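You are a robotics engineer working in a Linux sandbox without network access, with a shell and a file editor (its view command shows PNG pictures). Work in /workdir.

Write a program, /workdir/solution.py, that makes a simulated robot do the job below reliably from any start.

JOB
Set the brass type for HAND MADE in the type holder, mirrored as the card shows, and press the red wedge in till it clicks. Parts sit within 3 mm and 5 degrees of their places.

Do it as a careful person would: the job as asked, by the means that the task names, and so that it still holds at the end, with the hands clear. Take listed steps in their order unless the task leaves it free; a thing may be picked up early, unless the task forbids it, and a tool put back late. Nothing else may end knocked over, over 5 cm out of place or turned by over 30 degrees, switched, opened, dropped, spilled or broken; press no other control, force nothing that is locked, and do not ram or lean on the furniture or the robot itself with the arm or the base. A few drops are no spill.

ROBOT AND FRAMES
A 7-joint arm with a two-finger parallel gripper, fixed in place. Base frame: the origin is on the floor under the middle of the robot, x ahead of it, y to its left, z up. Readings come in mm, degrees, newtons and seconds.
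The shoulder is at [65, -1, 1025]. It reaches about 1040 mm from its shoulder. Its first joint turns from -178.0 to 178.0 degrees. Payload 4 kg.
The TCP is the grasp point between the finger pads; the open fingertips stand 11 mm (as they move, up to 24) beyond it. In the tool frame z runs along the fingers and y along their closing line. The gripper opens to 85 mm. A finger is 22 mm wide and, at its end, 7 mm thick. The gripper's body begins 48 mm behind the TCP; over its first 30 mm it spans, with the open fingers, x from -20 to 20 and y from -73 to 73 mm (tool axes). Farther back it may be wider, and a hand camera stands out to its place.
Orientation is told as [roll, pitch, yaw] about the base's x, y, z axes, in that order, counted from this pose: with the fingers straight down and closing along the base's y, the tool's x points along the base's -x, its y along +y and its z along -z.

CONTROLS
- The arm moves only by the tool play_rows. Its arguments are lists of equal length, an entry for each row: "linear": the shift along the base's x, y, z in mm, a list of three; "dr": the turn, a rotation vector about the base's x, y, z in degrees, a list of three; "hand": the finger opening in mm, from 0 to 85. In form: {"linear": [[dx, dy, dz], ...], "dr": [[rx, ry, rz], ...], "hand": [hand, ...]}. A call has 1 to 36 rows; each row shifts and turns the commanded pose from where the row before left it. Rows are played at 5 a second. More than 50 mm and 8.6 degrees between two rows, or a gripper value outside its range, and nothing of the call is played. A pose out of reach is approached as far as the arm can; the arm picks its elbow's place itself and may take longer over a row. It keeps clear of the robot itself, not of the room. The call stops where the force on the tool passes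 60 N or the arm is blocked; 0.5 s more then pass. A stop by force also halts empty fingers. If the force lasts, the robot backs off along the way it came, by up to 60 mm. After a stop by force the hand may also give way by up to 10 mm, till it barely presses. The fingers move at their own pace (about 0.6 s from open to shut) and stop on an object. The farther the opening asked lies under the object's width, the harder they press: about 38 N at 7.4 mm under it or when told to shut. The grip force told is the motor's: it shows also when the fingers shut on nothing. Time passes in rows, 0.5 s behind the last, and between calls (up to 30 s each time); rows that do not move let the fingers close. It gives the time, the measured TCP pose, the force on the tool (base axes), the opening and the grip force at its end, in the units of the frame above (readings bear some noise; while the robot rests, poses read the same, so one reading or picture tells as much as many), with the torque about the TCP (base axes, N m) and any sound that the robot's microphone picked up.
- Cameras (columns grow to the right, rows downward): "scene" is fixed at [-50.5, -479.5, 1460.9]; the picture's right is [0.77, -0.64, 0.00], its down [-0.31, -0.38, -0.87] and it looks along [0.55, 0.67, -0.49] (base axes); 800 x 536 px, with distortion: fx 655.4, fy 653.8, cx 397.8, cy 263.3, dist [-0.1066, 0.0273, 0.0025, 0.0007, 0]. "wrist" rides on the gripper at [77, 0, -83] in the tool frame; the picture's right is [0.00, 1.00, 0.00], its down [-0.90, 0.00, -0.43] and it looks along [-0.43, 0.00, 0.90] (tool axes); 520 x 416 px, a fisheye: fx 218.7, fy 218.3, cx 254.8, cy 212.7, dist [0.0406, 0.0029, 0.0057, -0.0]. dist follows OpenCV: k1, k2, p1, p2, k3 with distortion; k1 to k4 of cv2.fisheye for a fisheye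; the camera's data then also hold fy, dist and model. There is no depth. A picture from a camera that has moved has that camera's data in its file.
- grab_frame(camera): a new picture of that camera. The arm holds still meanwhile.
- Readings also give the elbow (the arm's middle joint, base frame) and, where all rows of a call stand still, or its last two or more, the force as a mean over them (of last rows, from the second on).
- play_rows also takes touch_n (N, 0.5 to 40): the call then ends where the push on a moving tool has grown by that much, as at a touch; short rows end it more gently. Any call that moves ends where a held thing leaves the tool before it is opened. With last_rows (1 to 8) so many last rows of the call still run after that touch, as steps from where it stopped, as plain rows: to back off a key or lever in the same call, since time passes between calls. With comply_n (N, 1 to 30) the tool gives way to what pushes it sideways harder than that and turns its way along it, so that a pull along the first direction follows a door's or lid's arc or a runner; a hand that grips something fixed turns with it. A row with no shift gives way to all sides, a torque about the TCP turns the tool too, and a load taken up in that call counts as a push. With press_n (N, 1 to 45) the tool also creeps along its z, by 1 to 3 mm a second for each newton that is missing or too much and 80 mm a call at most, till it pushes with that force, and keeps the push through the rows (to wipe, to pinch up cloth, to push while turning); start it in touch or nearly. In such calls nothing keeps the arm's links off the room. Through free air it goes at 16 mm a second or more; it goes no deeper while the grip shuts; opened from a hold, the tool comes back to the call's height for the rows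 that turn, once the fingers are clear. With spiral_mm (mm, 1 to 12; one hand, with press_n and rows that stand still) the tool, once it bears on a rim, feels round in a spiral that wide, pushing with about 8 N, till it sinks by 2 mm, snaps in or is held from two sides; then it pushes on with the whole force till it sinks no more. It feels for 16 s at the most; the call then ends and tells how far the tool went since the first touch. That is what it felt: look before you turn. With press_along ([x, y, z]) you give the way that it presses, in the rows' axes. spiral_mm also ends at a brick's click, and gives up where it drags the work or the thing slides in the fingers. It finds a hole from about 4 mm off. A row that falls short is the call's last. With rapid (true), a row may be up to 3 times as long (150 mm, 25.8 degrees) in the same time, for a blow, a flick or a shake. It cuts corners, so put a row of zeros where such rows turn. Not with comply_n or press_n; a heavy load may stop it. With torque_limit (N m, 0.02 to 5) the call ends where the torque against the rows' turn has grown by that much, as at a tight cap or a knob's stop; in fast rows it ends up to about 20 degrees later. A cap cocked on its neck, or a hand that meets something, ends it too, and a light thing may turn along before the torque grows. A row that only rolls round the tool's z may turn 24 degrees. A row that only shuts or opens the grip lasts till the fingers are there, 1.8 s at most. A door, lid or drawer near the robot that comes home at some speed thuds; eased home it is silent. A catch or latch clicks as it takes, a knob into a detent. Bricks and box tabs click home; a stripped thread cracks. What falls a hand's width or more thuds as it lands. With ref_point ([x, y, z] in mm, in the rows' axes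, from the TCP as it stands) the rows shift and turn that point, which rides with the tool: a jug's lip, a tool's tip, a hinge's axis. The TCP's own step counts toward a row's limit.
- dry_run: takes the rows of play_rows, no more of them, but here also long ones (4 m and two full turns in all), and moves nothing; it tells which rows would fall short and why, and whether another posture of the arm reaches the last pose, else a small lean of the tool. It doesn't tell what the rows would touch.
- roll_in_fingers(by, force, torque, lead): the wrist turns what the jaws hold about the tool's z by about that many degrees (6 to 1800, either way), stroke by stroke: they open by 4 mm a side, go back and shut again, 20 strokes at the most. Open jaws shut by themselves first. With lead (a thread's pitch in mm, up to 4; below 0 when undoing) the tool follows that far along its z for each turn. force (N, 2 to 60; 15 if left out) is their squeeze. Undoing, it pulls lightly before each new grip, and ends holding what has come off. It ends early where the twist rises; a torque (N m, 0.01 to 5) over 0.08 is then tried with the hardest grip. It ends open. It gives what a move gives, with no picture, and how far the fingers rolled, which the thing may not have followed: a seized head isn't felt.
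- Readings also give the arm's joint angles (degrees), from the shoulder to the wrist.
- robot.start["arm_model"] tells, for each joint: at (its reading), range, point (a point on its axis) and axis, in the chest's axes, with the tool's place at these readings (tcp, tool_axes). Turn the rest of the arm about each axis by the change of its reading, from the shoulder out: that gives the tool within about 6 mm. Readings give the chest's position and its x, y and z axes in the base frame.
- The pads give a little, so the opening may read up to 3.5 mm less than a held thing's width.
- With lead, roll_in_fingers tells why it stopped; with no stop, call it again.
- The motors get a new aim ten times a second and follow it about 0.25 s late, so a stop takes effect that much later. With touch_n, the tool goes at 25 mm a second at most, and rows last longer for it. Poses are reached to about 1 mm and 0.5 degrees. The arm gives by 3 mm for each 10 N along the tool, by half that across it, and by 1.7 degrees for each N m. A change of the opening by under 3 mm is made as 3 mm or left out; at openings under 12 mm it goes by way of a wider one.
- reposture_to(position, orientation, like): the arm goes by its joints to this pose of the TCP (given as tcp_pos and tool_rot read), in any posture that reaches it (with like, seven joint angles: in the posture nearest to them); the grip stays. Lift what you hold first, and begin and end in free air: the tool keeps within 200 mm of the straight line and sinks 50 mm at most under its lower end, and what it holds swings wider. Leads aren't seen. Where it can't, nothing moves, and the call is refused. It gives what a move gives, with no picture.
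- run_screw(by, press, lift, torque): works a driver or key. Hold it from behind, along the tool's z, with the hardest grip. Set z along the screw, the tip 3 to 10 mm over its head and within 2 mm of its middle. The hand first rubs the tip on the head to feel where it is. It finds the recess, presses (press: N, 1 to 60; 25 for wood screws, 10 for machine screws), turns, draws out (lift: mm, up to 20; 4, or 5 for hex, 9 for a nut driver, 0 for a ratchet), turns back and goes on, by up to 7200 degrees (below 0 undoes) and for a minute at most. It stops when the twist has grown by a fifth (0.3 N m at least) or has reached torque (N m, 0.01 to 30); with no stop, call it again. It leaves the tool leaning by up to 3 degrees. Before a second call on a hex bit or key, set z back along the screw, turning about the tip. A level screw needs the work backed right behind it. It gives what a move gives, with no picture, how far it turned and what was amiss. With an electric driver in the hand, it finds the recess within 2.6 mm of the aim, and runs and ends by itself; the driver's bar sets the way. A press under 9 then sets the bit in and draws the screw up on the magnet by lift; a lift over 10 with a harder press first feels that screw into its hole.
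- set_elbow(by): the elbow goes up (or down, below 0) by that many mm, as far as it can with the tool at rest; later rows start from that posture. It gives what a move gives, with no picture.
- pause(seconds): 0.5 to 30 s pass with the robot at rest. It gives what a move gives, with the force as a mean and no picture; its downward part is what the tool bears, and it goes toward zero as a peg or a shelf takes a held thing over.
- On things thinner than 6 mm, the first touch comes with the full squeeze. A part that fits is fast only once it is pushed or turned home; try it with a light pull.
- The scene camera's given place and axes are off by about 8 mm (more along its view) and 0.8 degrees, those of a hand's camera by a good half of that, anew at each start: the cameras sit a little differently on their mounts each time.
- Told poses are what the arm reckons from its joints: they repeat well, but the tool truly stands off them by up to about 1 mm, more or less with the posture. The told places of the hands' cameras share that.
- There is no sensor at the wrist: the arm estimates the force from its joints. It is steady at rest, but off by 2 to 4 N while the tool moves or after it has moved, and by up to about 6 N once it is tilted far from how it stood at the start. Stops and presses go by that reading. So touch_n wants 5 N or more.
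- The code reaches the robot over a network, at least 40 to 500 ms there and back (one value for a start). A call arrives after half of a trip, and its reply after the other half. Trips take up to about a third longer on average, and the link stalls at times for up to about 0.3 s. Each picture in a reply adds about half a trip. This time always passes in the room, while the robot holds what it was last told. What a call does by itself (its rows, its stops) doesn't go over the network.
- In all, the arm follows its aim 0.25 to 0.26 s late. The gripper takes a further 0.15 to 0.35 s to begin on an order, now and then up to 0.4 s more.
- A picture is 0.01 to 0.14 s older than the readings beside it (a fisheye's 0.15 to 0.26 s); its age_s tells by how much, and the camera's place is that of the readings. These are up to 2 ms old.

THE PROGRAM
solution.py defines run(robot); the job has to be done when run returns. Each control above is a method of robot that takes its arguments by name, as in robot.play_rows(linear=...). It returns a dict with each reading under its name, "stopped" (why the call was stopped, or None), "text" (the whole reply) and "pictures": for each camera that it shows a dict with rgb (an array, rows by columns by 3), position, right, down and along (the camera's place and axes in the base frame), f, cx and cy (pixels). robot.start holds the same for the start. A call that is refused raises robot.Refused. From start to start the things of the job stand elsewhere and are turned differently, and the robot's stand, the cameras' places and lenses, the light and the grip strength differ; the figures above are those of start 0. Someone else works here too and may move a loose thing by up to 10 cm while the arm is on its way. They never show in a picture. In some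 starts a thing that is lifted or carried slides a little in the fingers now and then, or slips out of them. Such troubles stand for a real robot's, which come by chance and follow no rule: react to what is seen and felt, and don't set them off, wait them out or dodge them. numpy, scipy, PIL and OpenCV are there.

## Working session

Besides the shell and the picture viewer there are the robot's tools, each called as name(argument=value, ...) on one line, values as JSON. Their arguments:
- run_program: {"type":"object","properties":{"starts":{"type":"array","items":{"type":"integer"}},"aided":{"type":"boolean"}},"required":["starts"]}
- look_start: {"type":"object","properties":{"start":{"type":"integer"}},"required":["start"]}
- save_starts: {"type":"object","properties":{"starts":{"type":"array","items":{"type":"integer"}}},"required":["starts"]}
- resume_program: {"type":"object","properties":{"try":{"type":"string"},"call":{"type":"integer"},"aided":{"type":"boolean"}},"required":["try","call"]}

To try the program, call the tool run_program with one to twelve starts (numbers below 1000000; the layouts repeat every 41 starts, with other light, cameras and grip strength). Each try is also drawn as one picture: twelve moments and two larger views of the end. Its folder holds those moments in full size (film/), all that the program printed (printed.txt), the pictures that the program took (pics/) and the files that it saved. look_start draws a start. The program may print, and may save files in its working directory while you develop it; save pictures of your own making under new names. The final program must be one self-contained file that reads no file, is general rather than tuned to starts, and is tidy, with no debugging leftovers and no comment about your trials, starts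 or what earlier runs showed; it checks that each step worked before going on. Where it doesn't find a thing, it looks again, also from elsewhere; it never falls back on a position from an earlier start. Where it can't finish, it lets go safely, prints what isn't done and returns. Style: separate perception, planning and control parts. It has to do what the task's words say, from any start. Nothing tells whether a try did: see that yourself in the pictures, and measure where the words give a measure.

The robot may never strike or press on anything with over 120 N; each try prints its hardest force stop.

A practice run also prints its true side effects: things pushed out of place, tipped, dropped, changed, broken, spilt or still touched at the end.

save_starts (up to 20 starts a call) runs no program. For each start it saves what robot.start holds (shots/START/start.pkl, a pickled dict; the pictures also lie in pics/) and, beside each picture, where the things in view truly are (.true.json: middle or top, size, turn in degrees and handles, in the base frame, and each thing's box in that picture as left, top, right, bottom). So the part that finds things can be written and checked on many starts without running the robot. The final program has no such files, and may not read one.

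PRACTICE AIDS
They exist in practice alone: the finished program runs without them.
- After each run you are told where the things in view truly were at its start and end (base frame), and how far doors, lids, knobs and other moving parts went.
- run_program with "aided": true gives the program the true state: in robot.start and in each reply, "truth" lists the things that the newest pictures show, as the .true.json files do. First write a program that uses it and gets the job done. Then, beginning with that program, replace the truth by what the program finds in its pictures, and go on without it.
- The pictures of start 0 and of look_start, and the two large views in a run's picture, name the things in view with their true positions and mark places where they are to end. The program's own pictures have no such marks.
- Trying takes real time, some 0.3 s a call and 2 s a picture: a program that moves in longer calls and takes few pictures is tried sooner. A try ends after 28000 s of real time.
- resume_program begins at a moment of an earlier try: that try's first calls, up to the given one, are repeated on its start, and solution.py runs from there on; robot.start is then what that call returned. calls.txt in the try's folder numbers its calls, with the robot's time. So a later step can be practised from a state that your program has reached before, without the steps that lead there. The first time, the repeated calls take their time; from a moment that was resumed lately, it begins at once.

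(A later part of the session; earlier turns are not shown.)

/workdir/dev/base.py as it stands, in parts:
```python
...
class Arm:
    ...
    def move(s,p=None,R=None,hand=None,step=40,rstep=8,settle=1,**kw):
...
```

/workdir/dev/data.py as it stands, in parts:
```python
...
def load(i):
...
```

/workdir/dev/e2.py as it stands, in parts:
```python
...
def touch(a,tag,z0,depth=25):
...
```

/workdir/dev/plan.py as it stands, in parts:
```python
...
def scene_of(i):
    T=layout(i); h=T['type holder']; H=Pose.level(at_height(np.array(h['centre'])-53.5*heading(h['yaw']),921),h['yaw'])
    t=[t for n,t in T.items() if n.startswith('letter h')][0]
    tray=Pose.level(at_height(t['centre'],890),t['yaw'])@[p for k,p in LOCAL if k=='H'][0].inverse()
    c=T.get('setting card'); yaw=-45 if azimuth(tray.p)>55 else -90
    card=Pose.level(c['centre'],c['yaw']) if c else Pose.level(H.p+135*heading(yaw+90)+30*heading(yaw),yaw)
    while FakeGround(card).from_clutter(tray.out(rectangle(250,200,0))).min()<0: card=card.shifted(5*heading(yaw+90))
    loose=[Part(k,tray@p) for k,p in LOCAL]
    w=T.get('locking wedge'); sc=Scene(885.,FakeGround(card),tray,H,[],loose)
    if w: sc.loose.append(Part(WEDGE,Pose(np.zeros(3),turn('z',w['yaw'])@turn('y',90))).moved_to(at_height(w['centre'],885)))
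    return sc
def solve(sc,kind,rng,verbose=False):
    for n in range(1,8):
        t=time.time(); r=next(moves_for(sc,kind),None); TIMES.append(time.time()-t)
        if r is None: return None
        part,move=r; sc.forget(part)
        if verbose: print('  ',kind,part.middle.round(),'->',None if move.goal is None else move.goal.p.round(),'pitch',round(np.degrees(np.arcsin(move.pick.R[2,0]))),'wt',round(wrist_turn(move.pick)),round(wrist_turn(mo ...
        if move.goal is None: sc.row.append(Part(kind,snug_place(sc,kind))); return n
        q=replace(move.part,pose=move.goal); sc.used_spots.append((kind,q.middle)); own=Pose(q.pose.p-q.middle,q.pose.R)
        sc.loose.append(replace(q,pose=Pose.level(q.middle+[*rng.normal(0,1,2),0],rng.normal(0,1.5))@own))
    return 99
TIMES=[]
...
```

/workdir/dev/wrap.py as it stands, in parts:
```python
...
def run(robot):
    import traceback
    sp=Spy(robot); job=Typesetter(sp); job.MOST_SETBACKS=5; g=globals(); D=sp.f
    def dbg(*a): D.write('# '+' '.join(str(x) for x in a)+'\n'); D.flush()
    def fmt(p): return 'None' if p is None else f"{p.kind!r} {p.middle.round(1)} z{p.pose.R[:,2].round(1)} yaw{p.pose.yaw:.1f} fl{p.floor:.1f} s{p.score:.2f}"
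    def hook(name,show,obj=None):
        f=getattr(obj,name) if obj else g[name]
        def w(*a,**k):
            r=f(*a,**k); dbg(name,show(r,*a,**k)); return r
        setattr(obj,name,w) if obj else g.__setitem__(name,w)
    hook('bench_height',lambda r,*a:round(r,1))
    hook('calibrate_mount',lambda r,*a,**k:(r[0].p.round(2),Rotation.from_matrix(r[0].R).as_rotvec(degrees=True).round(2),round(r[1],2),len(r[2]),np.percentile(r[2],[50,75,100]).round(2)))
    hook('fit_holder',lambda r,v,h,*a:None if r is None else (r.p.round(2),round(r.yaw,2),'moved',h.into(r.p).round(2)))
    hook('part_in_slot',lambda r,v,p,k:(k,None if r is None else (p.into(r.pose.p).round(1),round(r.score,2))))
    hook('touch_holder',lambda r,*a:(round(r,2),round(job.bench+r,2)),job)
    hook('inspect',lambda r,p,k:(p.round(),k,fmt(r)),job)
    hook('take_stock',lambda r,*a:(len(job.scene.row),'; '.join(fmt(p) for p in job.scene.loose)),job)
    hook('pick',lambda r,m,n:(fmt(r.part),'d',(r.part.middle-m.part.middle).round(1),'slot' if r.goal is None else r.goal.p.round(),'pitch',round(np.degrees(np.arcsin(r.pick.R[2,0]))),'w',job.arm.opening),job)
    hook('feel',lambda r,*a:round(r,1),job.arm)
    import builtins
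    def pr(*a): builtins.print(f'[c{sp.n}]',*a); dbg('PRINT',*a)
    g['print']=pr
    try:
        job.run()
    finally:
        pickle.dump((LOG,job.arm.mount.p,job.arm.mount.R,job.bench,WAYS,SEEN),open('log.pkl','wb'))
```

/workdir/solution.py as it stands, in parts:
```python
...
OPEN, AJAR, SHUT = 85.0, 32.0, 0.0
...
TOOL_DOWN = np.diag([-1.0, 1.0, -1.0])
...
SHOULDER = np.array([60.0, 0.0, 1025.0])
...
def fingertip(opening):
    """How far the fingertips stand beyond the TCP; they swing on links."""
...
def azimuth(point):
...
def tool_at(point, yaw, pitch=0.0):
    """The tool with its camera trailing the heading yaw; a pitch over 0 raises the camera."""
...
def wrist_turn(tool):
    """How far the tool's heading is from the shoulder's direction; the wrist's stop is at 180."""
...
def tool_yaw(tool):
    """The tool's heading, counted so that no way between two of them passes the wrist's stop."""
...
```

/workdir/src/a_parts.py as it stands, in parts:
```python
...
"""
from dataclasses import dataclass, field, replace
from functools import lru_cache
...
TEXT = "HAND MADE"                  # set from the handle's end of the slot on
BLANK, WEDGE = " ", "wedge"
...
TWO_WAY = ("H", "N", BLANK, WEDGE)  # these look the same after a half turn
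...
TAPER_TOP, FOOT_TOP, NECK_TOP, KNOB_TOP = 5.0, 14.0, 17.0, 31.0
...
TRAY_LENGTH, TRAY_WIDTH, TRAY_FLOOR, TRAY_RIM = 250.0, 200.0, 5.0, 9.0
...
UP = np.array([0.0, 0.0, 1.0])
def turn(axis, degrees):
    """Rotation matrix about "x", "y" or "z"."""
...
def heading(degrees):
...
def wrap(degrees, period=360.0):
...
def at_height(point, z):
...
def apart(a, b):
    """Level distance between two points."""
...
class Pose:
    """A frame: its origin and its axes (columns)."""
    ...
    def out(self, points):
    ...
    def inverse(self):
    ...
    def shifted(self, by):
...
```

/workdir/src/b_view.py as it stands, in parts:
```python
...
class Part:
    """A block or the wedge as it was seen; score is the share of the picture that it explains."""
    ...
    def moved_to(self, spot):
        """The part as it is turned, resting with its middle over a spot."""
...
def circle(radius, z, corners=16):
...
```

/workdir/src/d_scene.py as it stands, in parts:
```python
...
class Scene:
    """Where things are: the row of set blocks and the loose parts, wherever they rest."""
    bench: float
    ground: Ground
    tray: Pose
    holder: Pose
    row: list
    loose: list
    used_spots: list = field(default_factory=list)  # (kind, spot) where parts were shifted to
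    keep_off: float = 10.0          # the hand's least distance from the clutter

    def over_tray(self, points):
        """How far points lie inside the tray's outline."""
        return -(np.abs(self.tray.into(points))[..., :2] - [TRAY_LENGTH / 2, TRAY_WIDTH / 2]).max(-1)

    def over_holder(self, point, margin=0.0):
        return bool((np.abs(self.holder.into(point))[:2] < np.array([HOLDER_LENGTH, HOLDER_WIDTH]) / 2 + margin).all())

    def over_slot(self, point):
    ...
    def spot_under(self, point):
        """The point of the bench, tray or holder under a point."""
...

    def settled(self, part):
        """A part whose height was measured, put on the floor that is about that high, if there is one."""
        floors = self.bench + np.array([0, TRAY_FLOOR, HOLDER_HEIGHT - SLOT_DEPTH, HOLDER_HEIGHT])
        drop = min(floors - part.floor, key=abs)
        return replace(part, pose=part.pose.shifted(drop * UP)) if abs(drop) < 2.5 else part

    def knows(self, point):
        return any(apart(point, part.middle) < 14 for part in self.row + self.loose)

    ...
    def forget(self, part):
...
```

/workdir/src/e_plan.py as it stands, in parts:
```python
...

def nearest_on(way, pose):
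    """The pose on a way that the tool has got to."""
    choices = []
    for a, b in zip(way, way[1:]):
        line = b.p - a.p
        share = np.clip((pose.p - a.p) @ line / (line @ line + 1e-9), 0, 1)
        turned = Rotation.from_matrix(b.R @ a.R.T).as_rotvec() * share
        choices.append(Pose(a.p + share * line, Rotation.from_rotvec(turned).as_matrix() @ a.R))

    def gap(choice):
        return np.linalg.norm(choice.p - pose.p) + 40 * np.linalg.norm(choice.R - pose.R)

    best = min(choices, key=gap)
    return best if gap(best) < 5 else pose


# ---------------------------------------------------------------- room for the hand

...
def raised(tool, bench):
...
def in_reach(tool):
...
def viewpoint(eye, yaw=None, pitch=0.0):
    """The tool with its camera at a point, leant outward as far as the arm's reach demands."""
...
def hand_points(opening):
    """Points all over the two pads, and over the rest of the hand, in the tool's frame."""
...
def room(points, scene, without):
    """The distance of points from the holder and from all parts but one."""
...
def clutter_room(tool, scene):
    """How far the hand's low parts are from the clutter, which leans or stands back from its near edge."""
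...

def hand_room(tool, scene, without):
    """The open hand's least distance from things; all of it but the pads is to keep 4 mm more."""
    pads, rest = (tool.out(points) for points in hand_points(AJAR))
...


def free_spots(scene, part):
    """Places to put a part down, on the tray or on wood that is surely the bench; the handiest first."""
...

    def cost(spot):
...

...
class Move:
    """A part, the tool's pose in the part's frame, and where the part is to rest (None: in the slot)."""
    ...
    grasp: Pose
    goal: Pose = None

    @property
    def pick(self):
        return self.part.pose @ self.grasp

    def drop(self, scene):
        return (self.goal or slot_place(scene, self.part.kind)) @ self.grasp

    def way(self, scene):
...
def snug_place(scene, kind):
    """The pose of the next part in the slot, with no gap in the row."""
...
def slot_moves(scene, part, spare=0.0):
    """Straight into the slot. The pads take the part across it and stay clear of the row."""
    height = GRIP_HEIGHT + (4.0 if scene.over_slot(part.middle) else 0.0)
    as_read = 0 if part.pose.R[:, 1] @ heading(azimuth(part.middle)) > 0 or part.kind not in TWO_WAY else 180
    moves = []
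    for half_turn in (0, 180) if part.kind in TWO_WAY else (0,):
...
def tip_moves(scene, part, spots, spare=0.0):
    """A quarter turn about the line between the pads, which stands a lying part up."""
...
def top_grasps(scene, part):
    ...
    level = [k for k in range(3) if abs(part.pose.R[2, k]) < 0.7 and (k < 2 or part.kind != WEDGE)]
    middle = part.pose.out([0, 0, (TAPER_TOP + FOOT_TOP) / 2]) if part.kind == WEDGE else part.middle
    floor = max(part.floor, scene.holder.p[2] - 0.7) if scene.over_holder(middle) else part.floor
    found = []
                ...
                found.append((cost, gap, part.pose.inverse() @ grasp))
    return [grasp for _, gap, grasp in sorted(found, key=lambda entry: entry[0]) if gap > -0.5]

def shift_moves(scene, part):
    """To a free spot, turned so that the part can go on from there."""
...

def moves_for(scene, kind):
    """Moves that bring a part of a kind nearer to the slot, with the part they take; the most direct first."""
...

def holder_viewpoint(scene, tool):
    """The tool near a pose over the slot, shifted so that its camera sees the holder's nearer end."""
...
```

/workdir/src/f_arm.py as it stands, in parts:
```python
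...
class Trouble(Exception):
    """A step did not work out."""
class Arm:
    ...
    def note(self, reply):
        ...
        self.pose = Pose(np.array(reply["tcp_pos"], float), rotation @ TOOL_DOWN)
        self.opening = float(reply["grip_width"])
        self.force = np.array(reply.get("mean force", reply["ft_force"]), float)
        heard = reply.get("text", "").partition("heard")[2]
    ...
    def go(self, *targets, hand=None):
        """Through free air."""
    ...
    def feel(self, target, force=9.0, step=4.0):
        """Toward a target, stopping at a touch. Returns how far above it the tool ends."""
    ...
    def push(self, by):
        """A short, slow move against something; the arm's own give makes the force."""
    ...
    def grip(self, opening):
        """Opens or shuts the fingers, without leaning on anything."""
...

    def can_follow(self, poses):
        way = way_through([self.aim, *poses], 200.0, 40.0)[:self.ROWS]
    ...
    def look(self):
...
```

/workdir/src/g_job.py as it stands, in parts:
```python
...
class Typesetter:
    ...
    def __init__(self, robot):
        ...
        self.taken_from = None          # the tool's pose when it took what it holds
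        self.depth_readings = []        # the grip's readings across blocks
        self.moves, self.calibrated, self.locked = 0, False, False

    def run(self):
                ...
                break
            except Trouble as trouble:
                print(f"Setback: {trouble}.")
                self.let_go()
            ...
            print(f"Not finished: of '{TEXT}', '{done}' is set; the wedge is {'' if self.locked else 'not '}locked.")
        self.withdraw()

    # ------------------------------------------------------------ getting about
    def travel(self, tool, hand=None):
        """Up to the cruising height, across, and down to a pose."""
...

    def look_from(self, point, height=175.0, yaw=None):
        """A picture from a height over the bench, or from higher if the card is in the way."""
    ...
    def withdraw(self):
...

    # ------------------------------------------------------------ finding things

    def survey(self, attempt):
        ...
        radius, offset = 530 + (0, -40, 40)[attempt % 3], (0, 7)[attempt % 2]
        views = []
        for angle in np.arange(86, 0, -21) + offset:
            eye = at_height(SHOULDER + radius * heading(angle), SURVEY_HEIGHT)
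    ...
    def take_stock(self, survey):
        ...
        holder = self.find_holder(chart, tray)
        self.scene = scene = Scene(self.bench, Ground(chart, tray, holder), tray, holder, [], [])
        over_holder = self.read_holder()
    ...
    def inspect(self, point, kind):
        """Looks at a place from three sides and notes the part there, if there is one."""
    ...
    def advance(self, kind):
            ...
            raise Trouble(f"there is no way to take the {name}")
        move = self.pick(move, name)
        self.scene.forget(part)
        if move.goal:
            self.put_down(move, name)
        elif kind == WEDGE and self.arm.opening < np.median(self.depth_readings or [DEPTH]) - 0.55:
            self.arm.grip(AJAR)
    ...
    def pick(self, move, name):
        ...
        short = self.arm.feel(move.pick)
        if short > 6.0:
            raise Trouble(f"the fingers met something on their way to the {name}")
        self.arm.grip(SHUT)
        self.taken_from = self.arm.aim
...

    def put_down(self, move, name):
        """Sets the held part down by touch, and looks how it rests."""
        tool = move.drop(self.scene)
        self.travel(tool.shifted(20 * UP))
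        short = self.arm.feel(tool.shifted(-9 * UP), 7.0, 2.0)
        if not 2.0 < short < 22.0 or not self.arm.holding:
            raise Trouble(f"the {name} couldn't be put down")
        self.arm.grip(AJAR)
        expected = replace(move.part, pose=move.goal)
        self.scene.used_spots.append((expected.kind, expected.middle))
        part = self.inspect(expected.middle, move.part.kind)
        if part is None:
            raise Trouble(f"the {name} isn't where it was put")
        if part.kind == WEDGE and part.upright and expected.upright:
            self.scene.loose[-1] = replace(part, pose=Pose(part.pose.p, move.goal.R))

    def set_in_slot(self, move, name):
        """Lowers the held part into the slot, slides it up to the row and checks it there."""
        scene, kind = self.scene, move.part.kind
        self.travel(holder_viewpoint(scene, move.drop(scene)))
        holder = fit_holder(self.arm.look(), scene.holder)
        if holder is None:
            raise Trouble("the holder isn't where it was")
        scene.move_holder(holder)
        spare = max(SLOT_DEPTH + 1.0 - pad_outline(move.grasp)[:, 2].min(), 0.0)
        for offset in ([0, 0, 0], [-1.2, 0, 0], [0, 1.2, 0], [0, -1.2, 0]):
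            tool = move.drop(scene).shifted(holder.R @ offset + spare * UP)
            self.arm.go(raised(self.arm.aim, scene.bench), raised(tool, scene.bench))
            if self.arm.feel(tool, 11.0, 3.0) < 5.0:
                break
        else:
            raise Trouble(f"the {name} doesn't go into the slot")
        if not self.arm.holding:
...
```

View /workdir/runs/019_start28/film.png

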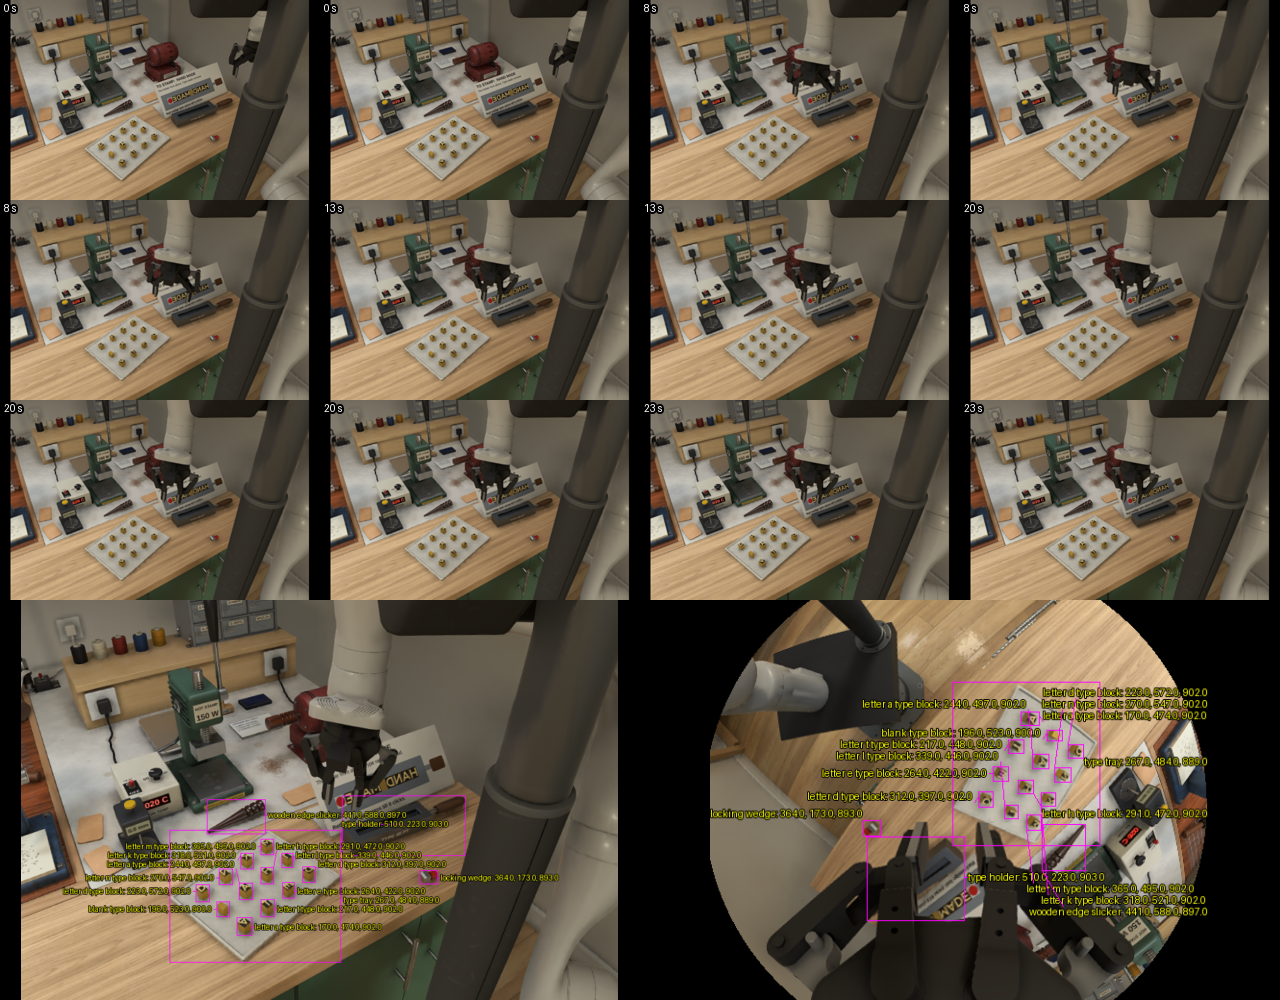

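```bash
cd /workdir && ls shots | tr '\n' ' '; python - <<'E'
import pickle,glob,os
for i in sorted(int(d) for d in os.listdir('shots')):
    s=pickle.load(open(f'shots/{i}/start.pkl','rb')); print(i,s['tcp_pos'],s['tool_rot'],s['joint angles'])
E
grep -o 'joint angles: [^]]*]' runs/019_start13/trace.txt | awk 'NR%12==1'; grep -h -o 'joint angles: [^]]*]' runs/01[5-9]*/trace.txt | python -c "
import sys,numpy as np
A=np.array([eval(l.split(': ')[1]) for l in sys.stdin]); print(A.min(0),A.max(0),np.percentile(A,[1,50,99],axis=0))"
```

```text
0 1 10 11 12 13 14 15 16 17 18 19 2 20 21 22 23 24 25 26 27 28 29 3 30 31 32 33 34 35 36 37 38 39 4 40 5 6 7 8 9 0 [131.4, 352.3, 1151.8] [0.0, 0.0, 0.0] [77.8, 6.3, -0.6, 80.4, 0.1, 93.3, 101.6]
1 [345.5, 147.7, 1142.5] [-0.1, 0.0, 0.0] [15.7, 1.4, -11.8, 87.4, 0.3, 91.3, 152.5]
2 [251.2, 279.9, 1137.3] [0.0, 0.0, 0.0] [54.6, 3.4, -0.9, 86.2, 0.0, 90.4, 124.5]
3 [332.4, 259.4, 1195.0] [0.1, 0.0, 0.2] [45.1, 9.3, 2.2, 68.9, -0.4, 101.8, 137.2]
4 [181.6, 329.4, 1202.2] [-0.1, 0.0, -0.1] [70.4, 6.1, 1.0, 71.3, -0.1, 102.7, 110.5]
5 [114.3, 358.3, 1170.7] [0.0, 0.0, 0.0] [83.5, 6.8, 2.7, 76.4, -0.3, 96.8, 99.2]
6 [266.8, 264.7, 1155.1] [0.1, 0.1, -0.1] [50.8, 3.0, -0.9, 83.4, -0.1, 93.5, 128.2]
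7 [-4.0, 376.2, 1168.5] [0.0, 0.0, 0.1] [100.3, 9.5, 1.1, 73.5, -0.2, 97.0, 80.8]
8 [42.5, 373.5, 1183.8] [-0.1, 0.0, 0.1] [92.5, 8.8, 0.1, 71.5, 0.0, 99.7, 87.6]
9 [236.5, 293.1, 1113.6] [0.2, 0.0, -0.1] [58.2, 3.8, -0.5, 90.1, 0.0, 85.9, 121.2]
10 [382.2, 255.4, 1113.0] [0.0, 0.0, 0.1] [35.2, 13.5, -4.1, 78.7, 0.9, 87.9, 140.9]
11 [335.2, 252.6, 1188.0] [0.0, 0.0, 0.0] [41.4, 8.8, -1.1, 70.8, 0.2, 100.4, 137.5]
12 [189.3, 324.5, 1174.5] [0.0, -0.1, 0.0] [68.2, 5.1, 0.1, 77.6, 0.1, 97.3, 111.9]
13 [447.0, 107.7, 1113.3] [0.0, -0.1, 0.1] [-29.0, 24.3, -69.2, 79.0, 22.7, 91.7, 142.4]
14 [369.5, 70.0, 1181.5] [0.0, 0.0, 0.1] [117.4, -22.1, 73.6, 82.4, 21.7, 103.2, 140.3]
15 [211.6, 311.0, 1144.4] [0.0, 0.0, 0.0] [61.9, 4.4, -2.0, 84.0, 0.2, 91.6, 116.1]
16 [-0.4, 376.8, 1170.5] [0.2, 0.1, 0.1] [100.0, 9.4, 1.4, 73.2, -0.3, 97.2, 81.4]
17 [363.7, 279.0, 1113.6] [0.1, 0.0, 0.1] [41.4, 13.5, -1.3, 78.6, 0.3, 87.9, 137.5]
18 [50.6, 415.6, 1113.0] [0.0, 0.0, 0.0] [92.8, 13.9, 2.3, 78.1, -0.6, 88.1, 89.4]
19 [305.7, 219.3, 1216.7] [0.0, 0.0, 0.0] [41.5, 3.5, 0.0, 71.5, 0.0, 105.0, 138.5]
20 [360.0, 110.9, 1185.3] [0.0, -0.1, 0.0] [121.5, -16.8, 78.2, 81.3, 16.9, 101.6, 139.7]
21 [237.5, 292.1, 1184.1] [0.1, -0.1, 0.0] [62.5, 4.1, 4.4, 76.9, -0.3, 98.9, 121.9]
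22 [78.7, 367.4, 1156.9] [0.0, 0.0, 0.1] [94.4, 7.3, 9.0, 78.3, -1.1, 94.5, 94.5]
23 [375.1, 35.0, 1194.1] [0.0, -0.1, 0.0] [114.1, -24.4, 71.6, 79.8, 24.2, 106.7, 143.3]
24 [386.7, 248.5, 1113.2] [0.1, 0.0, 0.0] [31.8, 13.5, -7.1, 78.7, 1.6, 87.9, 141.3]
25 [276.9, 253.6, 1113.9] [-0.1, 0.1, 0.1] [49.2, 2.8, 0.0, 91.1, 0.0, 86.2, 130.9]
26 [367.6, 79.1, 1205.8] [0.0, 0.0, 0.0] [121.5, -21.7, 74.5, 77.2, 21.9, 107.6, 138.8]
27 [223.3, 303.0, 1181.8] [0.0, -0.1, 0.1] [62.4, 4.5, 1.0, 76.9, 0.0, 98.5, 118.7]
28 [361.9, 104.1, 1186.5] [0.0, -0.1, 0.0] [121.3, -18.1, 77.1, 81.1, 18.1, 102.3, 139.2]
29 [307.0, 311.4, 1135.7] [0.0, 0.0, 0.0] [51.6, 11.4, 0.3, 77.2, -0.1, 91.4, 128.7]
30 [-51.3, 372.8, 1113.0] [0.0, 0.0, 0.0] [82.0, 12.6, -31.5, 81.8, 6.5, 87.4, 66.8]
31 [219.2, 305.9, 1212.4] [0.1, 0.0, 0.2] [68.5, 5.2, 7.3, 70.4, -0.8, 104.3, 118.7]
32 [-97.8, 363.0, 1113.2] [0.0, 0.0, 0.1] [75.2, 17.8, -53.5, 80.2, 14.3, 88.9, 52.5]
33 [68.9, 369.8, 1146.8] [0.0, 0.0, 0.0] [89.4, 7.6, 1.2, 79.8, -0.2, 92.6, 91.8]
34 [268.1, 263.9, 1206.0] [-0.1, 0.0, 0.1] [52.5, 4.1, 1.0, 72.9, 0.0, 103.1, 128.6]
35 [-36.0, 374.4, 1113.1] [0.0, 0.0, 0.1] [86.1, 11.3, -22.8, 82.5, 4.4, 87.1, 71.3]
36 [372.9, 46.8, 1177.4] [0.0, 0.1, 0.1] [116.5, -26.4, 70.3, 83.2, 25.6, 104.8, 138.7]
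37 [-52.4, 372.7, 1113.5] [0.1, 0.0, 0.1] [82.0, 12.6, -31.7, 81.8, 6.6, 87.3, 66.7]
38 [341.3, 158.6, 1169.3] [0.0, -0.1, 0.2] [16.6, 1.7, -13.0, 82.3, 0.4, 95.9, 150.5]
39 [373.1, 321.8, 1137.0] [0.0, -0.1, 0.0] [46.9, 18.7, 2.0, 67.0, -0.6, 94.2, 134.9]
40 [-11.3, 375.6, 1113.6] [0.0, 0.1, 0.0] [96.7, 9.5, -4.6, 83.6, 0.7, 86.9, 78.7]
joint angles: [55.0, 40.6, -54.5, 46.5, 25.3, 103.1, 81.6]
joint angles: [73.1, 43.6, -3.7, 49.2, 2.4, 87.3, -127.5]
joint angles: [20.7, 9.1, -19.4, 110.8, 3.3, 60.7, 4.5]
joint angles: [49.3, 39.9, -44.5, 78.9, 22.8, 69.2, 57.5]
joint angles: [56.5, 52.9, -35.4, 53.7, 28.1, 80.5, 59.4]
joint angles: [14.0, 38.6, -36.8, 71.6, 22.6, 77.1, 78.4]
joint angles: [14.6, 39.9, -36.9, 75.5, 23.8, 72.3, 75.6]
joint angles: [8.6, 39.4, -36.6, 70.2, 23.0, 77.6, 84.1]
joint angles: [61.7, 53.6, -35.9, 46.8, 28.1, 86.1, 57.0]
joint angles: [52.5, 33.4, -22.2, 87.2, 13.7, 62.1, -22.1]
joint angles: [60.5, 30.7, 1.5, 90.0, -1.0, 59.3, -111.8]
joint angles: [44.0, 25.9, -22.2, 88.2, 10.3, 67.9, -9.4]
joint angles: [24.9, 37.2, -32.4, 71.8, 19.6, 76.6, 71.1]
[ -50.3  -28.4  -72.3    2.6  -58.    14.9 -144.8] [176.5  72.5 101.5 143.5  76.7 109.3 145.6] [[ -16.562   -6.696  -57.872   30.8    -40.062   49.514 -122.3  ]
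 [  55.8     37.4     -3.8     73.6      2.      74.5     53.5  ]
 [ 104.3     58.7     90.924  120.162   60.186  104.162  133.572]]
```

```bash
cd /workdir && grep -n '^#' runs/019_start37/trace.txt | grep -v -e 'feel' -e fit_holder -e part_in_slot | cut -c1-330 | tail -42; sed -n '/^29[0-5] /p' runs/019_start37/trace.txt | cut -c1-420
```

```text
11:# bench_height 884.3
27:# calibrate_mount (array([-1.18,  0.79,  0.89]), array([0.58, 0.11, 0.09]), np.float64(913.14), 58, array([0.32, 0.43, 0.68]))
35:# touch_holder (np.float64(0.02), np.float64(885.16))
36:# calibrate_mount (array([-1.18,  0.8 ,  0.87]), array([0.58, 0.11, 0.09]), np.float64(913.16), 58, array([0.32, 0.43, 0.68]))
57:# inspect (array([345., 251., 895.]), 'wedge', "'wedge' [355.5 246.4 893.2] z[-1.  0.  0.] yaw178.3 fl885.2 s0.88")
58:# take_stock (0, "'D' [189.  597.3 901.7] z[0. 0. 1.] yaw138.2 fl890.2 s0.93; ' ' [154.5 553.4 900.2] z[0. 0. 1.] yaw145.7 fl890.2 s0.92; 'A' [119.5 509.7 901.7] z[0. 0. 1.] yaw146.4 fl890.2 s0.92; 'N' [231.3 564.1 901.7] z[0. 0. 1.] yaw138.5 fl890.2 s0.91; 'T' [161.9 476.1 901.7] z[0. 0. 1.] yaw-41.7 fl890.2 s0.93; 'A' [196.
66:# pick ("'H' [239.7 486.1 901.7] z[0. 0. 1.] yaw-34.8 fl890.2 s0.95", 'd', array([ 0.5, -0.2,  0. ]), 'slot', 'pitch', 0, 'w', 16.9)
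85:# pick ("'A' [120.  509.  901.7] z[0. 0. 1.] yaw146.5 fl890.2 s0.93", 'd', array([ 0.5, -0.7,  0. ]), 'slot', 'pitch', 0, 'w', 17.3)
104:# pick ("'N' [231.4 563.7 901.7] z[0. 0. 1.] yaw-41.3 fl890.2 s0.94", 'd', array([ 0. , -0.4,  0. ]), 'slot', 'pitch', 0, 'w', 17.3)
123:# pick ("'D' [247.6 408.5 901.7] z[0. 0. 1.] yaw-36.0 fl890.2 s0.95", 'd', array([ 0.7, -0.1,  0. ]), 'slot', 'pitch', 0, 'w', 16.9)
142:# pick ("' ' [153.8 553.5 900.2] z[0. 0. 1.] yaw-33.1 fl890.2 s0.96", 'd', array([-0.7,  0.1,  0. ]), 'slot', 'pitch', 0, 'w', 16.9)
161:# pick ("'M' [316.5 496.8 901.7] z[0. 0. 1.] yaw-40.9 fl890.2 s0.92", 'd', array([0., 0., 0.]), 'slot', 'pitch', 0, 'w', 16.9)
180:# pick ("'A' [197.2 519.6 901.7] z[0. 0. 1.] yaw-34.2 fl890.2 s0.94", 'd', array([ 0.4, -0.4,  0. ]), 'slot', 'pitch', 0, 'w', 16.9)
199:# pick ("'D' [188.8 597.3 901.7] z[0. 0. 1.] yaw138.7 fl890.2 s0.94", 'd', array([-0.2,  0. ,  0. ]), 'slot', 'pitch', 0, 'w', 16.9)
218:# pick ("'E' [204.5 442.7 901.7] z[0. 0. 1.] yaw50.3 fl890.2 s0.92", 'd', array([0. , 0.1, 0. ]), 'slot', 'pitch', 0, 'w', 16.9)
220:# PRINT Setback: the arm stopped in row 4: the held thing left the tool; the commanded pose is now the measured one.
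260:# inspect (array([201., 455., 900.]), 'E', "'E' [200.3 454.8 896.7] z[0.4 0.9 0. ] yaw65.6 fl890.2 s0.91")
267:# inspect (array([349., 248., 895.]), 'wedge', "'wedge' [355.8 246.2 893.2] z[-1.  0.  0.] yaw178.7 fl885.2 s0.87")
268:# take_stock (8, "'T' [162.2 476.  901.7] z[0. 0. 1.] yaw-41.5 fl890.2 s0.94; 'K' [274.3 530.  901.7] z[0. 0. 1.] yaw-34.7 fl890.2 s0.92; 'L' [281.8 452.8 901.7] z[0. 0. 1.] yaw144.0 fl890.2 s0.94; 'E' [200.3 454.8 896.7] z[0.4 0.9 0. ] yaw65.6 fl890.2 s0.91; 'wedge' [355.8 246.2 893.2] z[-1.  0.  0.] yaw178.7 fl885.2 s0.87"
276:# pick ("'E' [201.3 454.3 896.7] z[0.4 0.9 0. ] yaw64.9 fl890.2 s0.93", 'd', array([ 1. , -0.4,  0. ]), array([200., 458., 897.]), 'pitch', 0, 'w', 23.0)
287:# inspect (array([205., 447., 897.]), 'E', "'E' [206.2 448.9 891.7] z[ 0.5 -0.9  0. ] yaw-62.5 fl885.2 s0.90")
295:# pick ("'E' [205.9 450.3 891.7] z[ 0.5 -0.9  0. ] yaw-62.1 fl885.2 s0.90", 'd', array([-0.3,  1.4,  0. ]), array([186., 463., 897.]), 'pitch', 0, 'w', 17.3)
306:# inspect (array([195., 456., 897.]), 'E', "'E' [197.3 454.4 896.7] z[ 0.8 -0.6  0. ] yaw-37.6 fl890.2 s0.88")
314:# pick ("'E' [197.4 454.2 896.7] z[ 0.8 -0.6  0. ] yaw-35.5 fl890.2 s0.85", 'd', array([ 0. , -0.2,  0. ]), array([195., 456., 890.]), 'pitch', 50, 'w', 17.3)
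325:# inspect (array([195., 456., 902.]), 'E', "'E' [196.  457.3 901.7] z[0. 0. 1.] yaw141.1 fl890.2 s0.91")
333:# pick ("'E' [195.9 456.7 901.7] z[0. 0. 1.] yaw141.6 fl890.2 s0.93", 'd', array([-0. , -0.5,  0. ]), 'slot', 'pitch', 0, 'w', 16.9)
352:# pick ("'wedge' [355.7 245.8 893.2] z[-1.  0.  0.] yaw179.0 fl885.2 s0.90", 'd', array([-0.1, -0.4,  0. ]), array([352., 256., 893.]), 'pitch', -10, 'w', 17.3)
354:# PRINT Setback: the arm stopped in row 5: the held thing left the tool; the commanded pose is now the measured one.
394:# inspect (array([378., 256., 895.]), 'wedge', "'wedge' [385.2 254.5 893.2] z[-1.  0.  0.] yaw178.5 fl885.2 s0.87")
395:# take_stock (9, "'T' [162.6 476.3 901.7] z[0. 0. 1.] yaw-41.5 fl890.2 s0.95; 'K' [274.5 530.3 901.7] z[0. 0. 1.] yaw-34.5 fl890.2 s0.92; 'L' [282.2 453.1 901.7] z[0. 0. 1.] yaw144.3 fl890.2 s0.94; 'wedge' [385.2 254.5 893.2] z[-1.  0.  0.] yaw178.5 fl885.2 s0.87")
402:# PRINT Setback: the fingers met something on their way to the wedge.
443:# inspect (array([377., 255., 895.]), 'wedge', "'wedge' [385.4 254.2 893.2] z[-1.  0.  0.] yaw178.9 fl885.2 s0.86")
444:# take_stock (9, "'T' [162.5 476.4 901.7] z[0. 0. 1.] yaw-41.3 fl890.2 s0.95; 'K' [274.3 530.2 901.7] z[0. 0. 1.] yaw-34.4 fl890.2 s0.91; 'L' [281.9 453.3 901.7] z[0. 0. 1.] yaw144.2 fl890.2 s0.93; 'wedge' [385.4 254.2 893.2] z[-1.  0.  0.] yaw178.9 fl885.2 s0.86")
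451:# PRINT Setback: the fingers met something on their way to the wedge.
492:# inspect (array([379., 256., 895.]), 'wedge', "'wedge' [385.2 254.3 893.2] z[-1.  0.  0.] yaw178.5 fl885.2 s0.87")
493:# take_stock (9, "'T' [162.6 476.2 901.7] z[0. 0. 1.] yaw-41.2 fl890.2 s0.95; 'K' [274.5 530.2 901.7] z[0. 0. 1.] yaw-34.6 fl890.2 s0.92; 'L' [282.2 453.  901.7] z[0. 0. 1.] yaw143.9 fl890.2 s0.93; 'wedge' [385.2 254.3 893.2] z[-1.  0.  0.] yaw178.5 fl885.2 s0.87")
500:# PRINT Setback: the fingers met something on their way to the wedge.
502:# PRINT Not finished: of 'HAND MADE', 'HAND MADE' is set; the wedge is not locked.
290 picture 89 look<look_from<inspect<w<look_into
291 dry_run <genexpr><advance n8 d[-77.6 233.9 -52.8] r[-10. -18. 157.] h32 {} | every row is in reach
292 play_rows go<travel<pick<w n21 d[ 56.5  94.4 -17.8] r[-10. -18. 137.] h32 {} | clock: 480.1; tcp_pos: [381.8, 247.0, 959.4]; tool_rot: [19.1, -18.9, -7.8]; ft_force: [-1.1, -0.4, 1.0]; moment: [-0.02, -0.23, 0.05]; grip_width: 31.7; grip_force: 0.1; joint angles: [28.1, 4.6, -8.9, 127.0, -0.9, 21.9, 139.4]
293 picture 90 look<pick<w<advance
294 play_rows go<pick<w<advance n2 d[  1.3  -0.  -11.9] r[ 0. -0. -1.] h32 {} | clock: 481.3; tcp_pos: [383.7, 246.8, 948.5]; tool_rot: [19.1, -18.9, -8.4]; ft_force: [-0.9, -0.4, 1.7]; moment: [-0.1, -0.13, 0.02]; grip_width: 31.7; grip_force: 0.1; joint angles: [28.5, 6.1, -8.6, 128.1, 0.3, 19.3, 137.7]
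295 play_rows feel<w<pick<w n8 d[ -0.1   0.2 -28.5] r[0. 0. 0.] h32 {'touch_n': 9.0} | clock: 483.3; tcp_pos: [383.9, 247.4, 932.7]; tool_rot: [19.5, -19.2, -8.5]; ft_force: [-1.8, -1.0, 1.7]; moment: [-0.07, -0.33, -0.02]; grip_width: 32.0; grip_force: 0.1; joint angles: [24.6, 8.3, -13.2, 130.0, 4.9, 14.9, 133.2]; stopped in row 7: the force on the tool changed by as much as was asked; the commanded pose now lies o
```

```bash
cd /workdir && python - <<'E'
def sub(p,old,new):
    s=open(p).read(); assert s.count(old)==1,(p,old,s.count(old)); open(p,'w').write(s.replace(old,new))
def cut(p,a,b,new):
    s=open(p).read(); i=s.index(a); j=s.index(b,i) if b else len(s); open(p,'w').write(s[:i]+new+s[j:])

# scene
P='src/d_scene.py'
sub(P,'''    used_spots: list = field(default_factory=list)  # (kind, spot) where parts were shifted to
    keep_off: float = 10.0          # the hand's least distance from the clutter
''','''    blocked: list                                   # poses that the hand couldn't get down to
    used_spots: list = field(default_factory=list)  # (kind, spot) where parts were shifted to
    keep_off: float = 10.0                          # the hand's least distance from the clutter
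''')
cut(P,'    def settled(','    def knows(','''    def settled(self, part):
        """A part whose height was measured, put on the floor under it if that is about that high."""
        floors = {self.spot_under(point)[2] for point in [part.middle, *(part.middle + circle(9, 0, 8))]}
        drop = min((floor - part.floor for floor in floors), key=abs)
        return replace(part, pose=part.pose.shifted(drop * UP)) if drop > -5.0 else part

''')

P='src/e_plan.py'
cut(P,'def hand_room','def free_spots','''def hand_room(tool, scene, without, opening=AJAR):
    """The hand's least distance from things; all of it but the pads is to keep 4 mm more."""
    if any(gap_between(tool, pose) < 6.0 for pose in scene.blocked):
        return 0.0
    pads, rest = (tool.out(points) for points in hand_points(opening))
    at_rim = pads[np.abs(scene.over_tray(pads) - 3) < 7]
    over_floor = rest[:, 2] - scene.bench - TRAY_RIM * (scene.over_tray(rest) > -10)
    return min(room(pads, scene, without).min(), room(rest, scene, without).min() - 4, clutter_room(tool, scene),
               at_rim[:, 2].min(initial=np.inf) - scene.bench - TRAY_RIM + 2, over_floor.min() - 2)


''')
cut(P,'def nearest_on','# ------------------------------------------------------------'[:40],'''def gap_between(a, b):
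    """How unlike two poses are; a degree counts as about a millimetre."""
    return np.linalg.norm(a.p - b.p) + 40 * np.linalg.norm(a.R - b.R)


def nearest_on(way, pose):
    """The pose on a way that the tool has got to."""
    choices = []
    for a, b in zip(way, way[1:]):
        line = b.p - a.p
        share = np.clip((pose.p - a.p) @ line / (line @ line + 1e-9), 0, 1)
        turned = Rotation.from_matrix(b.R @ a.R.T).as_rotvec() * share
        choices.append(Pose(a.p + share * line, Rotation.from_rotvec(turned).as_matrix() @ a.R))
    best = min(choices, key=lambda choice: gap_between(choice, pose))
    return best if gap_between(best, pose) < 5 else pose


''')
sub(P,'''    goal: Pose = None

''','''    goal: Pose = None
    dragged: bool = False

''')
sub(P,'''    as_read = 0 if part.pose.R[:, 1] @ heading(azimuth(part.middle)) > 0 or part.kind not in TWO_WAY else 180
''','''    as_read = 180 if part.kind != WEDGE and part.pose.R[:, 1] @ heading(azimuth(part.middle)) < 0 else 0
''')
sub(P,"if gap > -0.5]","if gap > 0.5]")
sub(P,'''    middle = part.pose.out([0, 0, (TAPER_TOP + FOOT_TOP) / 2]) if part.kind == WEDGE else part.middle
    floor =''','''    middle = part.body
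    floor =''')
cut(P,'def moves_for','def holder_viewpoint','''def drag_moves(scene, part):
    """Under the shut fingertips out into the open, for a part that is too hemmed in to be gripped."""
    top = at_height(part.body, part.corners[:, 2].max() + fingertip(SHUT))
    outline = np.vstack([part.corners, (part.corners + part.middle) / 2])
    found = []
    for angle, length in product(range(0, 360, 30), (20, 35)):
        steps = heading(angle) * np.linspace(0, length, 8)[:, None]
        rooms = [room(outline + step, scene, part).min() for step in steps]
        floors = {scene.spot_under(point)[2] for point in np.vstack([outline + step for step in steps[2:]])}
        if min(rooms) > min(rooms[0], 3.0) - 1.0 and rooms[-1] > rooms[0] + 4.0 and len(floors) == 1:
            found.append((rooms[-1], steps[-1]))
    for _, step in sorted(found, key=lambda entry: -entry[0]):
        tools = [tool_at(top + step * ahead, yaw) for ahead in (0.0, 0.1) for yaw in range(0, 360, 15)]
        gaps = [min(hand_room(tool.shifted(share * step), scene, part, SHUT) for share in (0, 0.5, 1))
                if in_reach(raised(tool, scene.bench)) else 0.0 for tool in tools]
        if max(gaps) > 0.5:
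            yield Move(part, part.pose.inverse() @ tools[np.argmax(gaps)], part.pose.shifted(step), dragged=True)


def moves_for(scene, kind):
    """Moves that bring a part of a kind nearer to the slot, with the part they take; the most direct first."""
    parts = sorted((part for part in scene.loose if part.kind == kind),
                   key=lambda part: (not scene.over_holder(part.middle), apart(part.middle, SHOULDER)))
    for scene in (scene, replace(scene, keep_off=-25.0)):
        for part in parts:
            direct = slot_moves(scene, part) if part.upright else tip_moves(scene, part, free_spots(scene, part))
            yield from ((part, move) for move in chain(direct, shift_moves(scene, part), drag_moves(scene, part)))


''')

P='src/b_view.py'
sub(P,'''    @property
    def corners(self):''','''    @property
    def body(self):
        """The middle of what the pads can hold."""
        return self.pose.out([0, 0, (TAPER_TOP + FOOT_TOP) / 2]) if self.kind == WEDGE else self.middle

    @property
    def corners(self):''')

P='src/f_arm.py'
sub(P,'''        self.opening = float(reply["grip_width"])
''','''        self.opening, self.joints = float(reply["grip_width"]), reply["joint angles"]
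''')
sub(P,'''    def can_follow(''','''    def untwist(self):
        """Brings the arm into its plain posture, with the elbow up, where the tool stands."""
        plain = [azimuth(self.pose.p), 20.0, 0.0, 75.0, 0.0, 85.0, wrist_turn(self.pose)]
        orientation = Rotation.from_matrix(self.pose.R @ TOOL_DOWN).as_euler("xyz", degrees=True)
        if abs(self.joints[2]) > 20.0:
            with suppress(self.robot.Refused):
                self.note(self.robot.reposture_to(position=self.pose.p.tolist(), orientation=orientation.tolist(), like=plain))
                self.aim = self.pose

    def can_follow(''')
sub('src/a_parts.py','from dataclasses','from contextlib import suppress\nfrom dataclasses')

P='src/g_job.py'
sub(P,'''        self.depth_readings = []        # the grip's readings across blocks
''','''        self.depth_readings = []        # the grip's readings across blocks
        self.blocked = []               # poses that the hand couldn't get down to
''')
sub(P,"tray, holder, [], [])","tray, holder, [], [], self.blocked)")
sub(P,'''        views = []
        for angle in np.arange(86''','''        self.rise()
        self.arm.untwist()
        views = []
        for angle in np.arange(86''')
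cut(P,'    def look_from(','    # ------------------------------------------------------------ finding','''    def rise(self):
        """Straight up, then to where the hand is well clear of everything."""
        if self.bench is not None:
            radius = np.clip(apart(self.arm.aim.p, SHOULDER), 400, 480)
            self.travel(viewpoint(at_height(SHOULDER + radius * heading(azimuth(self.arm.aim.p)), self.bench + 310),
                                  tool_yaw(self.arm.aim)))

    def look_from(self, point, height=175.0, yaw=None):
        """A picture from a height over the bench, or from higher if the card is in the way."""
        tools = [viewpoint(at_height(point, self.bench + z), yaw) for z in np.arange(height, 320, 20)]
        self.travel(next((tool for tool in tools if not self.scene or clutter_room(tool, self.scene) > 0), tools[-1]), AJAR)
        return self.arm.look()

    def let_go(self):
        """Puts back what the hand holds and opens it."""
        with suppress(Trouble):
            if self.arm.holding:
                self.travel(self.taken_from.shifted(25 * UP))
                self.arm.feel(self.taken_from.shifted(-6 * UP), 7.0, 2.0)
        with suppress(Trouble):
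            self.arm.grip(max(self.arm.hand, AJAR))

''')
sub(P,"        self.withdraw()\n","        with suppress(Trouble):\n            self.rise()\n")
sub(P,"            except Trouble as trouble:\n                print(f\"Setback","            except (Trouble, ValueError, IndexError) as trouble:    # the latter: a picture that can't be read\n                print(f\"Setback")
sub(P,'''        move = self.pick(move, name)
        self.scene.forget(part)
        if move.goal:
            self.put_down(move, name)
''','''        move = self.drag(move, name) if move.dragged else self.pick(move, name)
        self.scene.forget(part)
        if move.goal:
            if not move.dragged:
                self.put_down(move, name)
            self.find_again(move, name)
''')
sub(P,'''        if short > 6.0:
''','''        if short > 6.0:
            self.blocked.append(move.pick)
''')
cut(P,'    def put_down(','    def set_in_slot','''    def put_down(self, move, name):
        """Sets the held part down by touch."""
        tool = move.drop(self.scene)
        self.travel(tool.shifted(20 * UP))
        short = self.arm.feel(tool.shifted(-9 * UP), 7.0, 2.0)
        if not 2.0 < short < 22.0 or not self.arm.holding:
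            raise Trouble(f"the {name} couldn't be put down")
        self.arm.grip(AJAR)

    def drag(self, move, name):
        """Bears on a part with the shut fingertips and draws it along."""
        self.travel(move.pick.shifted(20 * UP), SHUT)
        touched = 2.0 < self.arm.feel(move.pick.shifted(-8 * UP), 7.0, 2.0) < 14.0
        if touched:
            self.arm.push(move.goal.p - move.part.pose.p - 1.0 * UP)
        self.arm.go(raised(self.arm.aim, self.bench))
        if not touched:
            self.blocked.append(move.pick)
            raise Trouble(f"the {name} wasn't felt under the fingers")
        return move

    def find_again(self, move, name):
        """Looks how a part rests after a move."""
        expected = replace(move.part, pose=move.goal)
        self.scene.used_spots.append((expected.kind, expected.middle))
        part = self.inspect(expected.middle, move.part.kind)
        if part is None:
            raise Trouble(f"the {name} isn't where it was put")
        if part.kind == WEDGE and part.upright and expected.upright:
            self.scene.loose[-1] = replace(part, pose=Pose(part.pose.p, move.goal.R))

''')
sub('dev/plan.py',"tray,H,[],loose)","tray,H,[],loose,[])")
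sub('dev/plan.py',"'->',None","'DRAG' if move.dragged else '->',None")
sub('dev/wrap.py',"    import builtins\n","""    hook('drag',lambda r,m,n:(fmt(r.part),(r.goal.p-r.part.pose.p).round()),job)
    if 'RESUME' in g:
        job.arm.mount=Pose(np.array(RESUME[0]),np.array(RESUME[1])); job.bench=RESUME[2]; job.calibrated=True; job.depth_readings=[16.9]
        if job.arm.opening>6 and sp.start['grip_force']>5: job.arm.hand=SHUT
        elif job.arm.opening<60: job.arm.hand=AJAR
    import builtins
""")
E
cat > build.sh <<'E'
#!/bin/bash
cd /workdir
if [ "$1" = final ]; then cat src/*.py > solution.py; else cat src/*.py dev/spy.py dev/wrap.py > solution.py; fi
if [ "$1" = resume ]; then python -c "
import pickle; L=pickle.load(open('runs/$2/log.pkl','rb')); print('RESUME =',(L[1].tolist(),L[2].tolist(),float(L[3])))" >> solution.py; fi
if [ -n "$EXTRA" ]; then cat $EXTRA >> solution.py; fi
python -c "exec(open('/workdir/solution.py').read())"
E
./build.sh; cat > dev/t8.py <<'E'
from plan import *
sc=scene_of(37); K=list(TEXT)
for k in K:
    p=min((p for p in sc.loose if p.kind==k),key=lambda p:apart(p.middle,SHOULDER)); sc.forget(p); sc.row.append(Part(k,snug_place(sc,k)))
sc.loose=[p for p in sc.loose if p.kind!=WEDGE]+[Part(WEDGE,Pose(np.zeros(3),turn('z',178.5)@turn('y',90))).moved_to(np.array([385.2,254.3,885]))]
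solve(sc,WEDGE,np.random.default_rng(0),True); print(TIMES)
E
python dev/t8.py; python dev/plan.py plain | tail -42 | awk '{printf "%s | ", $0} NR%3==0{print ""}' & python dev/plan.py fall 0 120; wait
```

```text
   wedge [385. 254. 893.] DRAG [383. 224. 893.] pitch 0 wt 8 10
   wedge [368. 224. 893.] -> [371. 231. 893.] pitch -10 wt 144 -112
   wedge [374. 216. 893.] -> [374. 216. 885.] pitch 50 wt 70 -110
   wedge [376. 217. 900.] -> None pitch 0 wt 66 90
[0.2430095672607422, 0.09845328330993652, 0.0064127445220947266, 0.0017137527465820312]
0:3 1:3 2:3 3:3 4:3 5:1 6:1 7:3 8:3 9:1 10:1 11:3 12:2 13:1 14:4 15:5 16:3 17:1 18:3 19:2 20:3 
21 FAIL 6 stage 3 [261. 454. 896.] z[-0. -0. -1.] gap 8
 22:3 23:5 24:3 25:3 26:5 0 [1, 1, 1, 1, 1, 1, 1, 1, 1, 3] | 1 [1, 1, 1, 1, 1, 1, 1, 1, 1, 3] | 2 [1, 1, 1, 1, 1, 1, 1, 2, 1, 3] | 
3 [1, 1, 1, 1, 1, 1, 1, 1, 1, 3] | 4 [1, 1, 1, 1, 1, 1, 1, 1, 1, 3] | 5 [1, 1, 1, 1, 1, 1, 1, 2, 1, 3] | 
6 [1, 1, 1, 1, 1, 1, 1, 1, 1, 2] | 7 [1, 1, 1, 1, 1, 1, 1, 1, 1, 3] | 8 [1, 1, 1, 1, 1, 2, 1, 1, 1, 3] | 
9 [1, 1, 1, 1, 1, 1, 1, 1, 1, 3] | 10 [1, 1, 1, 1, 1, 1, 1, 1, 1, 3] | 11 [1, 1, 1, 1, 1, 1, 1, 1, 1, 3] | 
12 [1, 1, 1, 1, 1, 1, 1, 1, 1, 3] | 13 [1, 1, 1, 1, 1, 1, 1, 1, 1, 3] | 14 [1, 1, 1, 1, 1, 2, 1, 1, 1, 2] | 
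15 [1, 1, 1, 1, 1, 1, 1, 1, 1, 3] | 16 [1, 1, 1, 1, 1, 1, 1, 1, 1, 3] | 17 [1, 1, 1, 1, 1, 1, 1, 1, 1, 3] | 
18 [1, 1, 1, 1, 1, 1, 1, 1, 1, 3] | 19 [1, 1, 1, 1, 1, 1, 1, 1, 1, 3] | 20 [1, 1, 1, 1, 1, 1, 1, 1, 1, 3] | 
21 [1, 1, 1, 1, 1, 1, 1, 1, 1, 3] | 22 [1, 1, 2, 1, 1, 2, 1, 2, 1, 2] | 23 [1, 1, 1, 1, 1, 1, 1, 1, 1, 3] | 
24 [1, 1, 1, 1, 1, 1, 1, 1, 1, 2] | 25 [1, 1, 1, 1, 1, 1, 1, 1, 1, 3] | 26 [1, 1, 1, 1, 1, 1, 1, 1, 1, 3] | 
27 [1, 1, 1, 1, 1, 1, 1, 1, 1, 2] | 28 [1, 1, 1, 1, 1, 1, 1, 1, 1, 3] | 29 [1, 1, 1, 1, 1, 1, 1, 1, 1, 3] | 
30 [1, 1, 1, 1, 1, 1, 1, 2, 1, 3] | 31 [1, 1, 1, 1, 1, 1, 1, 2, 1, 3] | 32 [1, 1, 2, 1, 1, 1, 1, 2, 1, 3] | 
33 [1, 1, 1, 1, 1, 1, 1, 1, 1, 3] | 34 [1, 1, 1, 1, 1, 1, 1, 1, 1, 3] | 35 [1, 1, 1, 1, 1, 1, 1, 1, 1, 3] | 
36 [1, 1, 1, 1, 1, 1, 1, 1, 1, 3] | 37 [1, 1, 1, 1, 1, 1, 1, 1, 1, 3] | 38 [1, 1, 1, 1, 1, 1, 1, 1, 1, 2] | 
39 [1, 1, 1, 1, 1, 1, 1, 1, 1, 3] | 40 [1, 1, 1, 1, 1, 1, 1, 1, 1, 2] | times [0.   0.1  0.89] | 
27:5 28:1 29:3 30:2 31:5 32:3 33:3 
34 FAIL None stage 0 [639. 287. 892.] z[ 0.2 -1.   0. ] gap 3
 35:3 36:3 37:5 38:3 39:3 40:4 41:2 42:5 43:3 44:3 45:5 46:1 47:5 48:3 49:2 50:5 51:3 52:3 53:3 54:3 55:5 56:5 57:5 58:3 59:4 60:3 61:3 62:3 63:2 64:1 65:3 66:2 67:3 68:2 69:4 70:3 71:2 72:1 73:2 74:1 75:3 76:5 77:4 78:3 79:1 80:5 81:3 82:2 83:3 84:3 85:2 86:3 87:3 88:3 89:3 90:3 91:2 92:3 93:1 94:3 95:3 
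96 FAIL 6 stage 8 [348. 365. 896.] z[-0.  0. -1.] gap 3
 97:5 98:1 99:3 100:1 101:1 102:4 103:3 104:1 105:5 106:2 107:3 108:1 109:2 110:2 111:3 112:3 113:3 114:5 115:3 116:3 117:1 118:3 119:1 times [0.01 0.26 2.64]
```

```bash
cd /workdir && ./build.sh resume 019_start37 && sed -n '260,268p' runs/019_start37/calls.txt | cut -c1-200
```

```text
260 431.7 s play_rows
261 433.9 s play_rows
262 435.5 s play_rows
263 436.8 s play_rows
264 438.4 s play_rows
265 442.6 s play_rows
266 442.7 s grab_frame
267 445.1 s play_rows
268 445.2 s grab_frame
```

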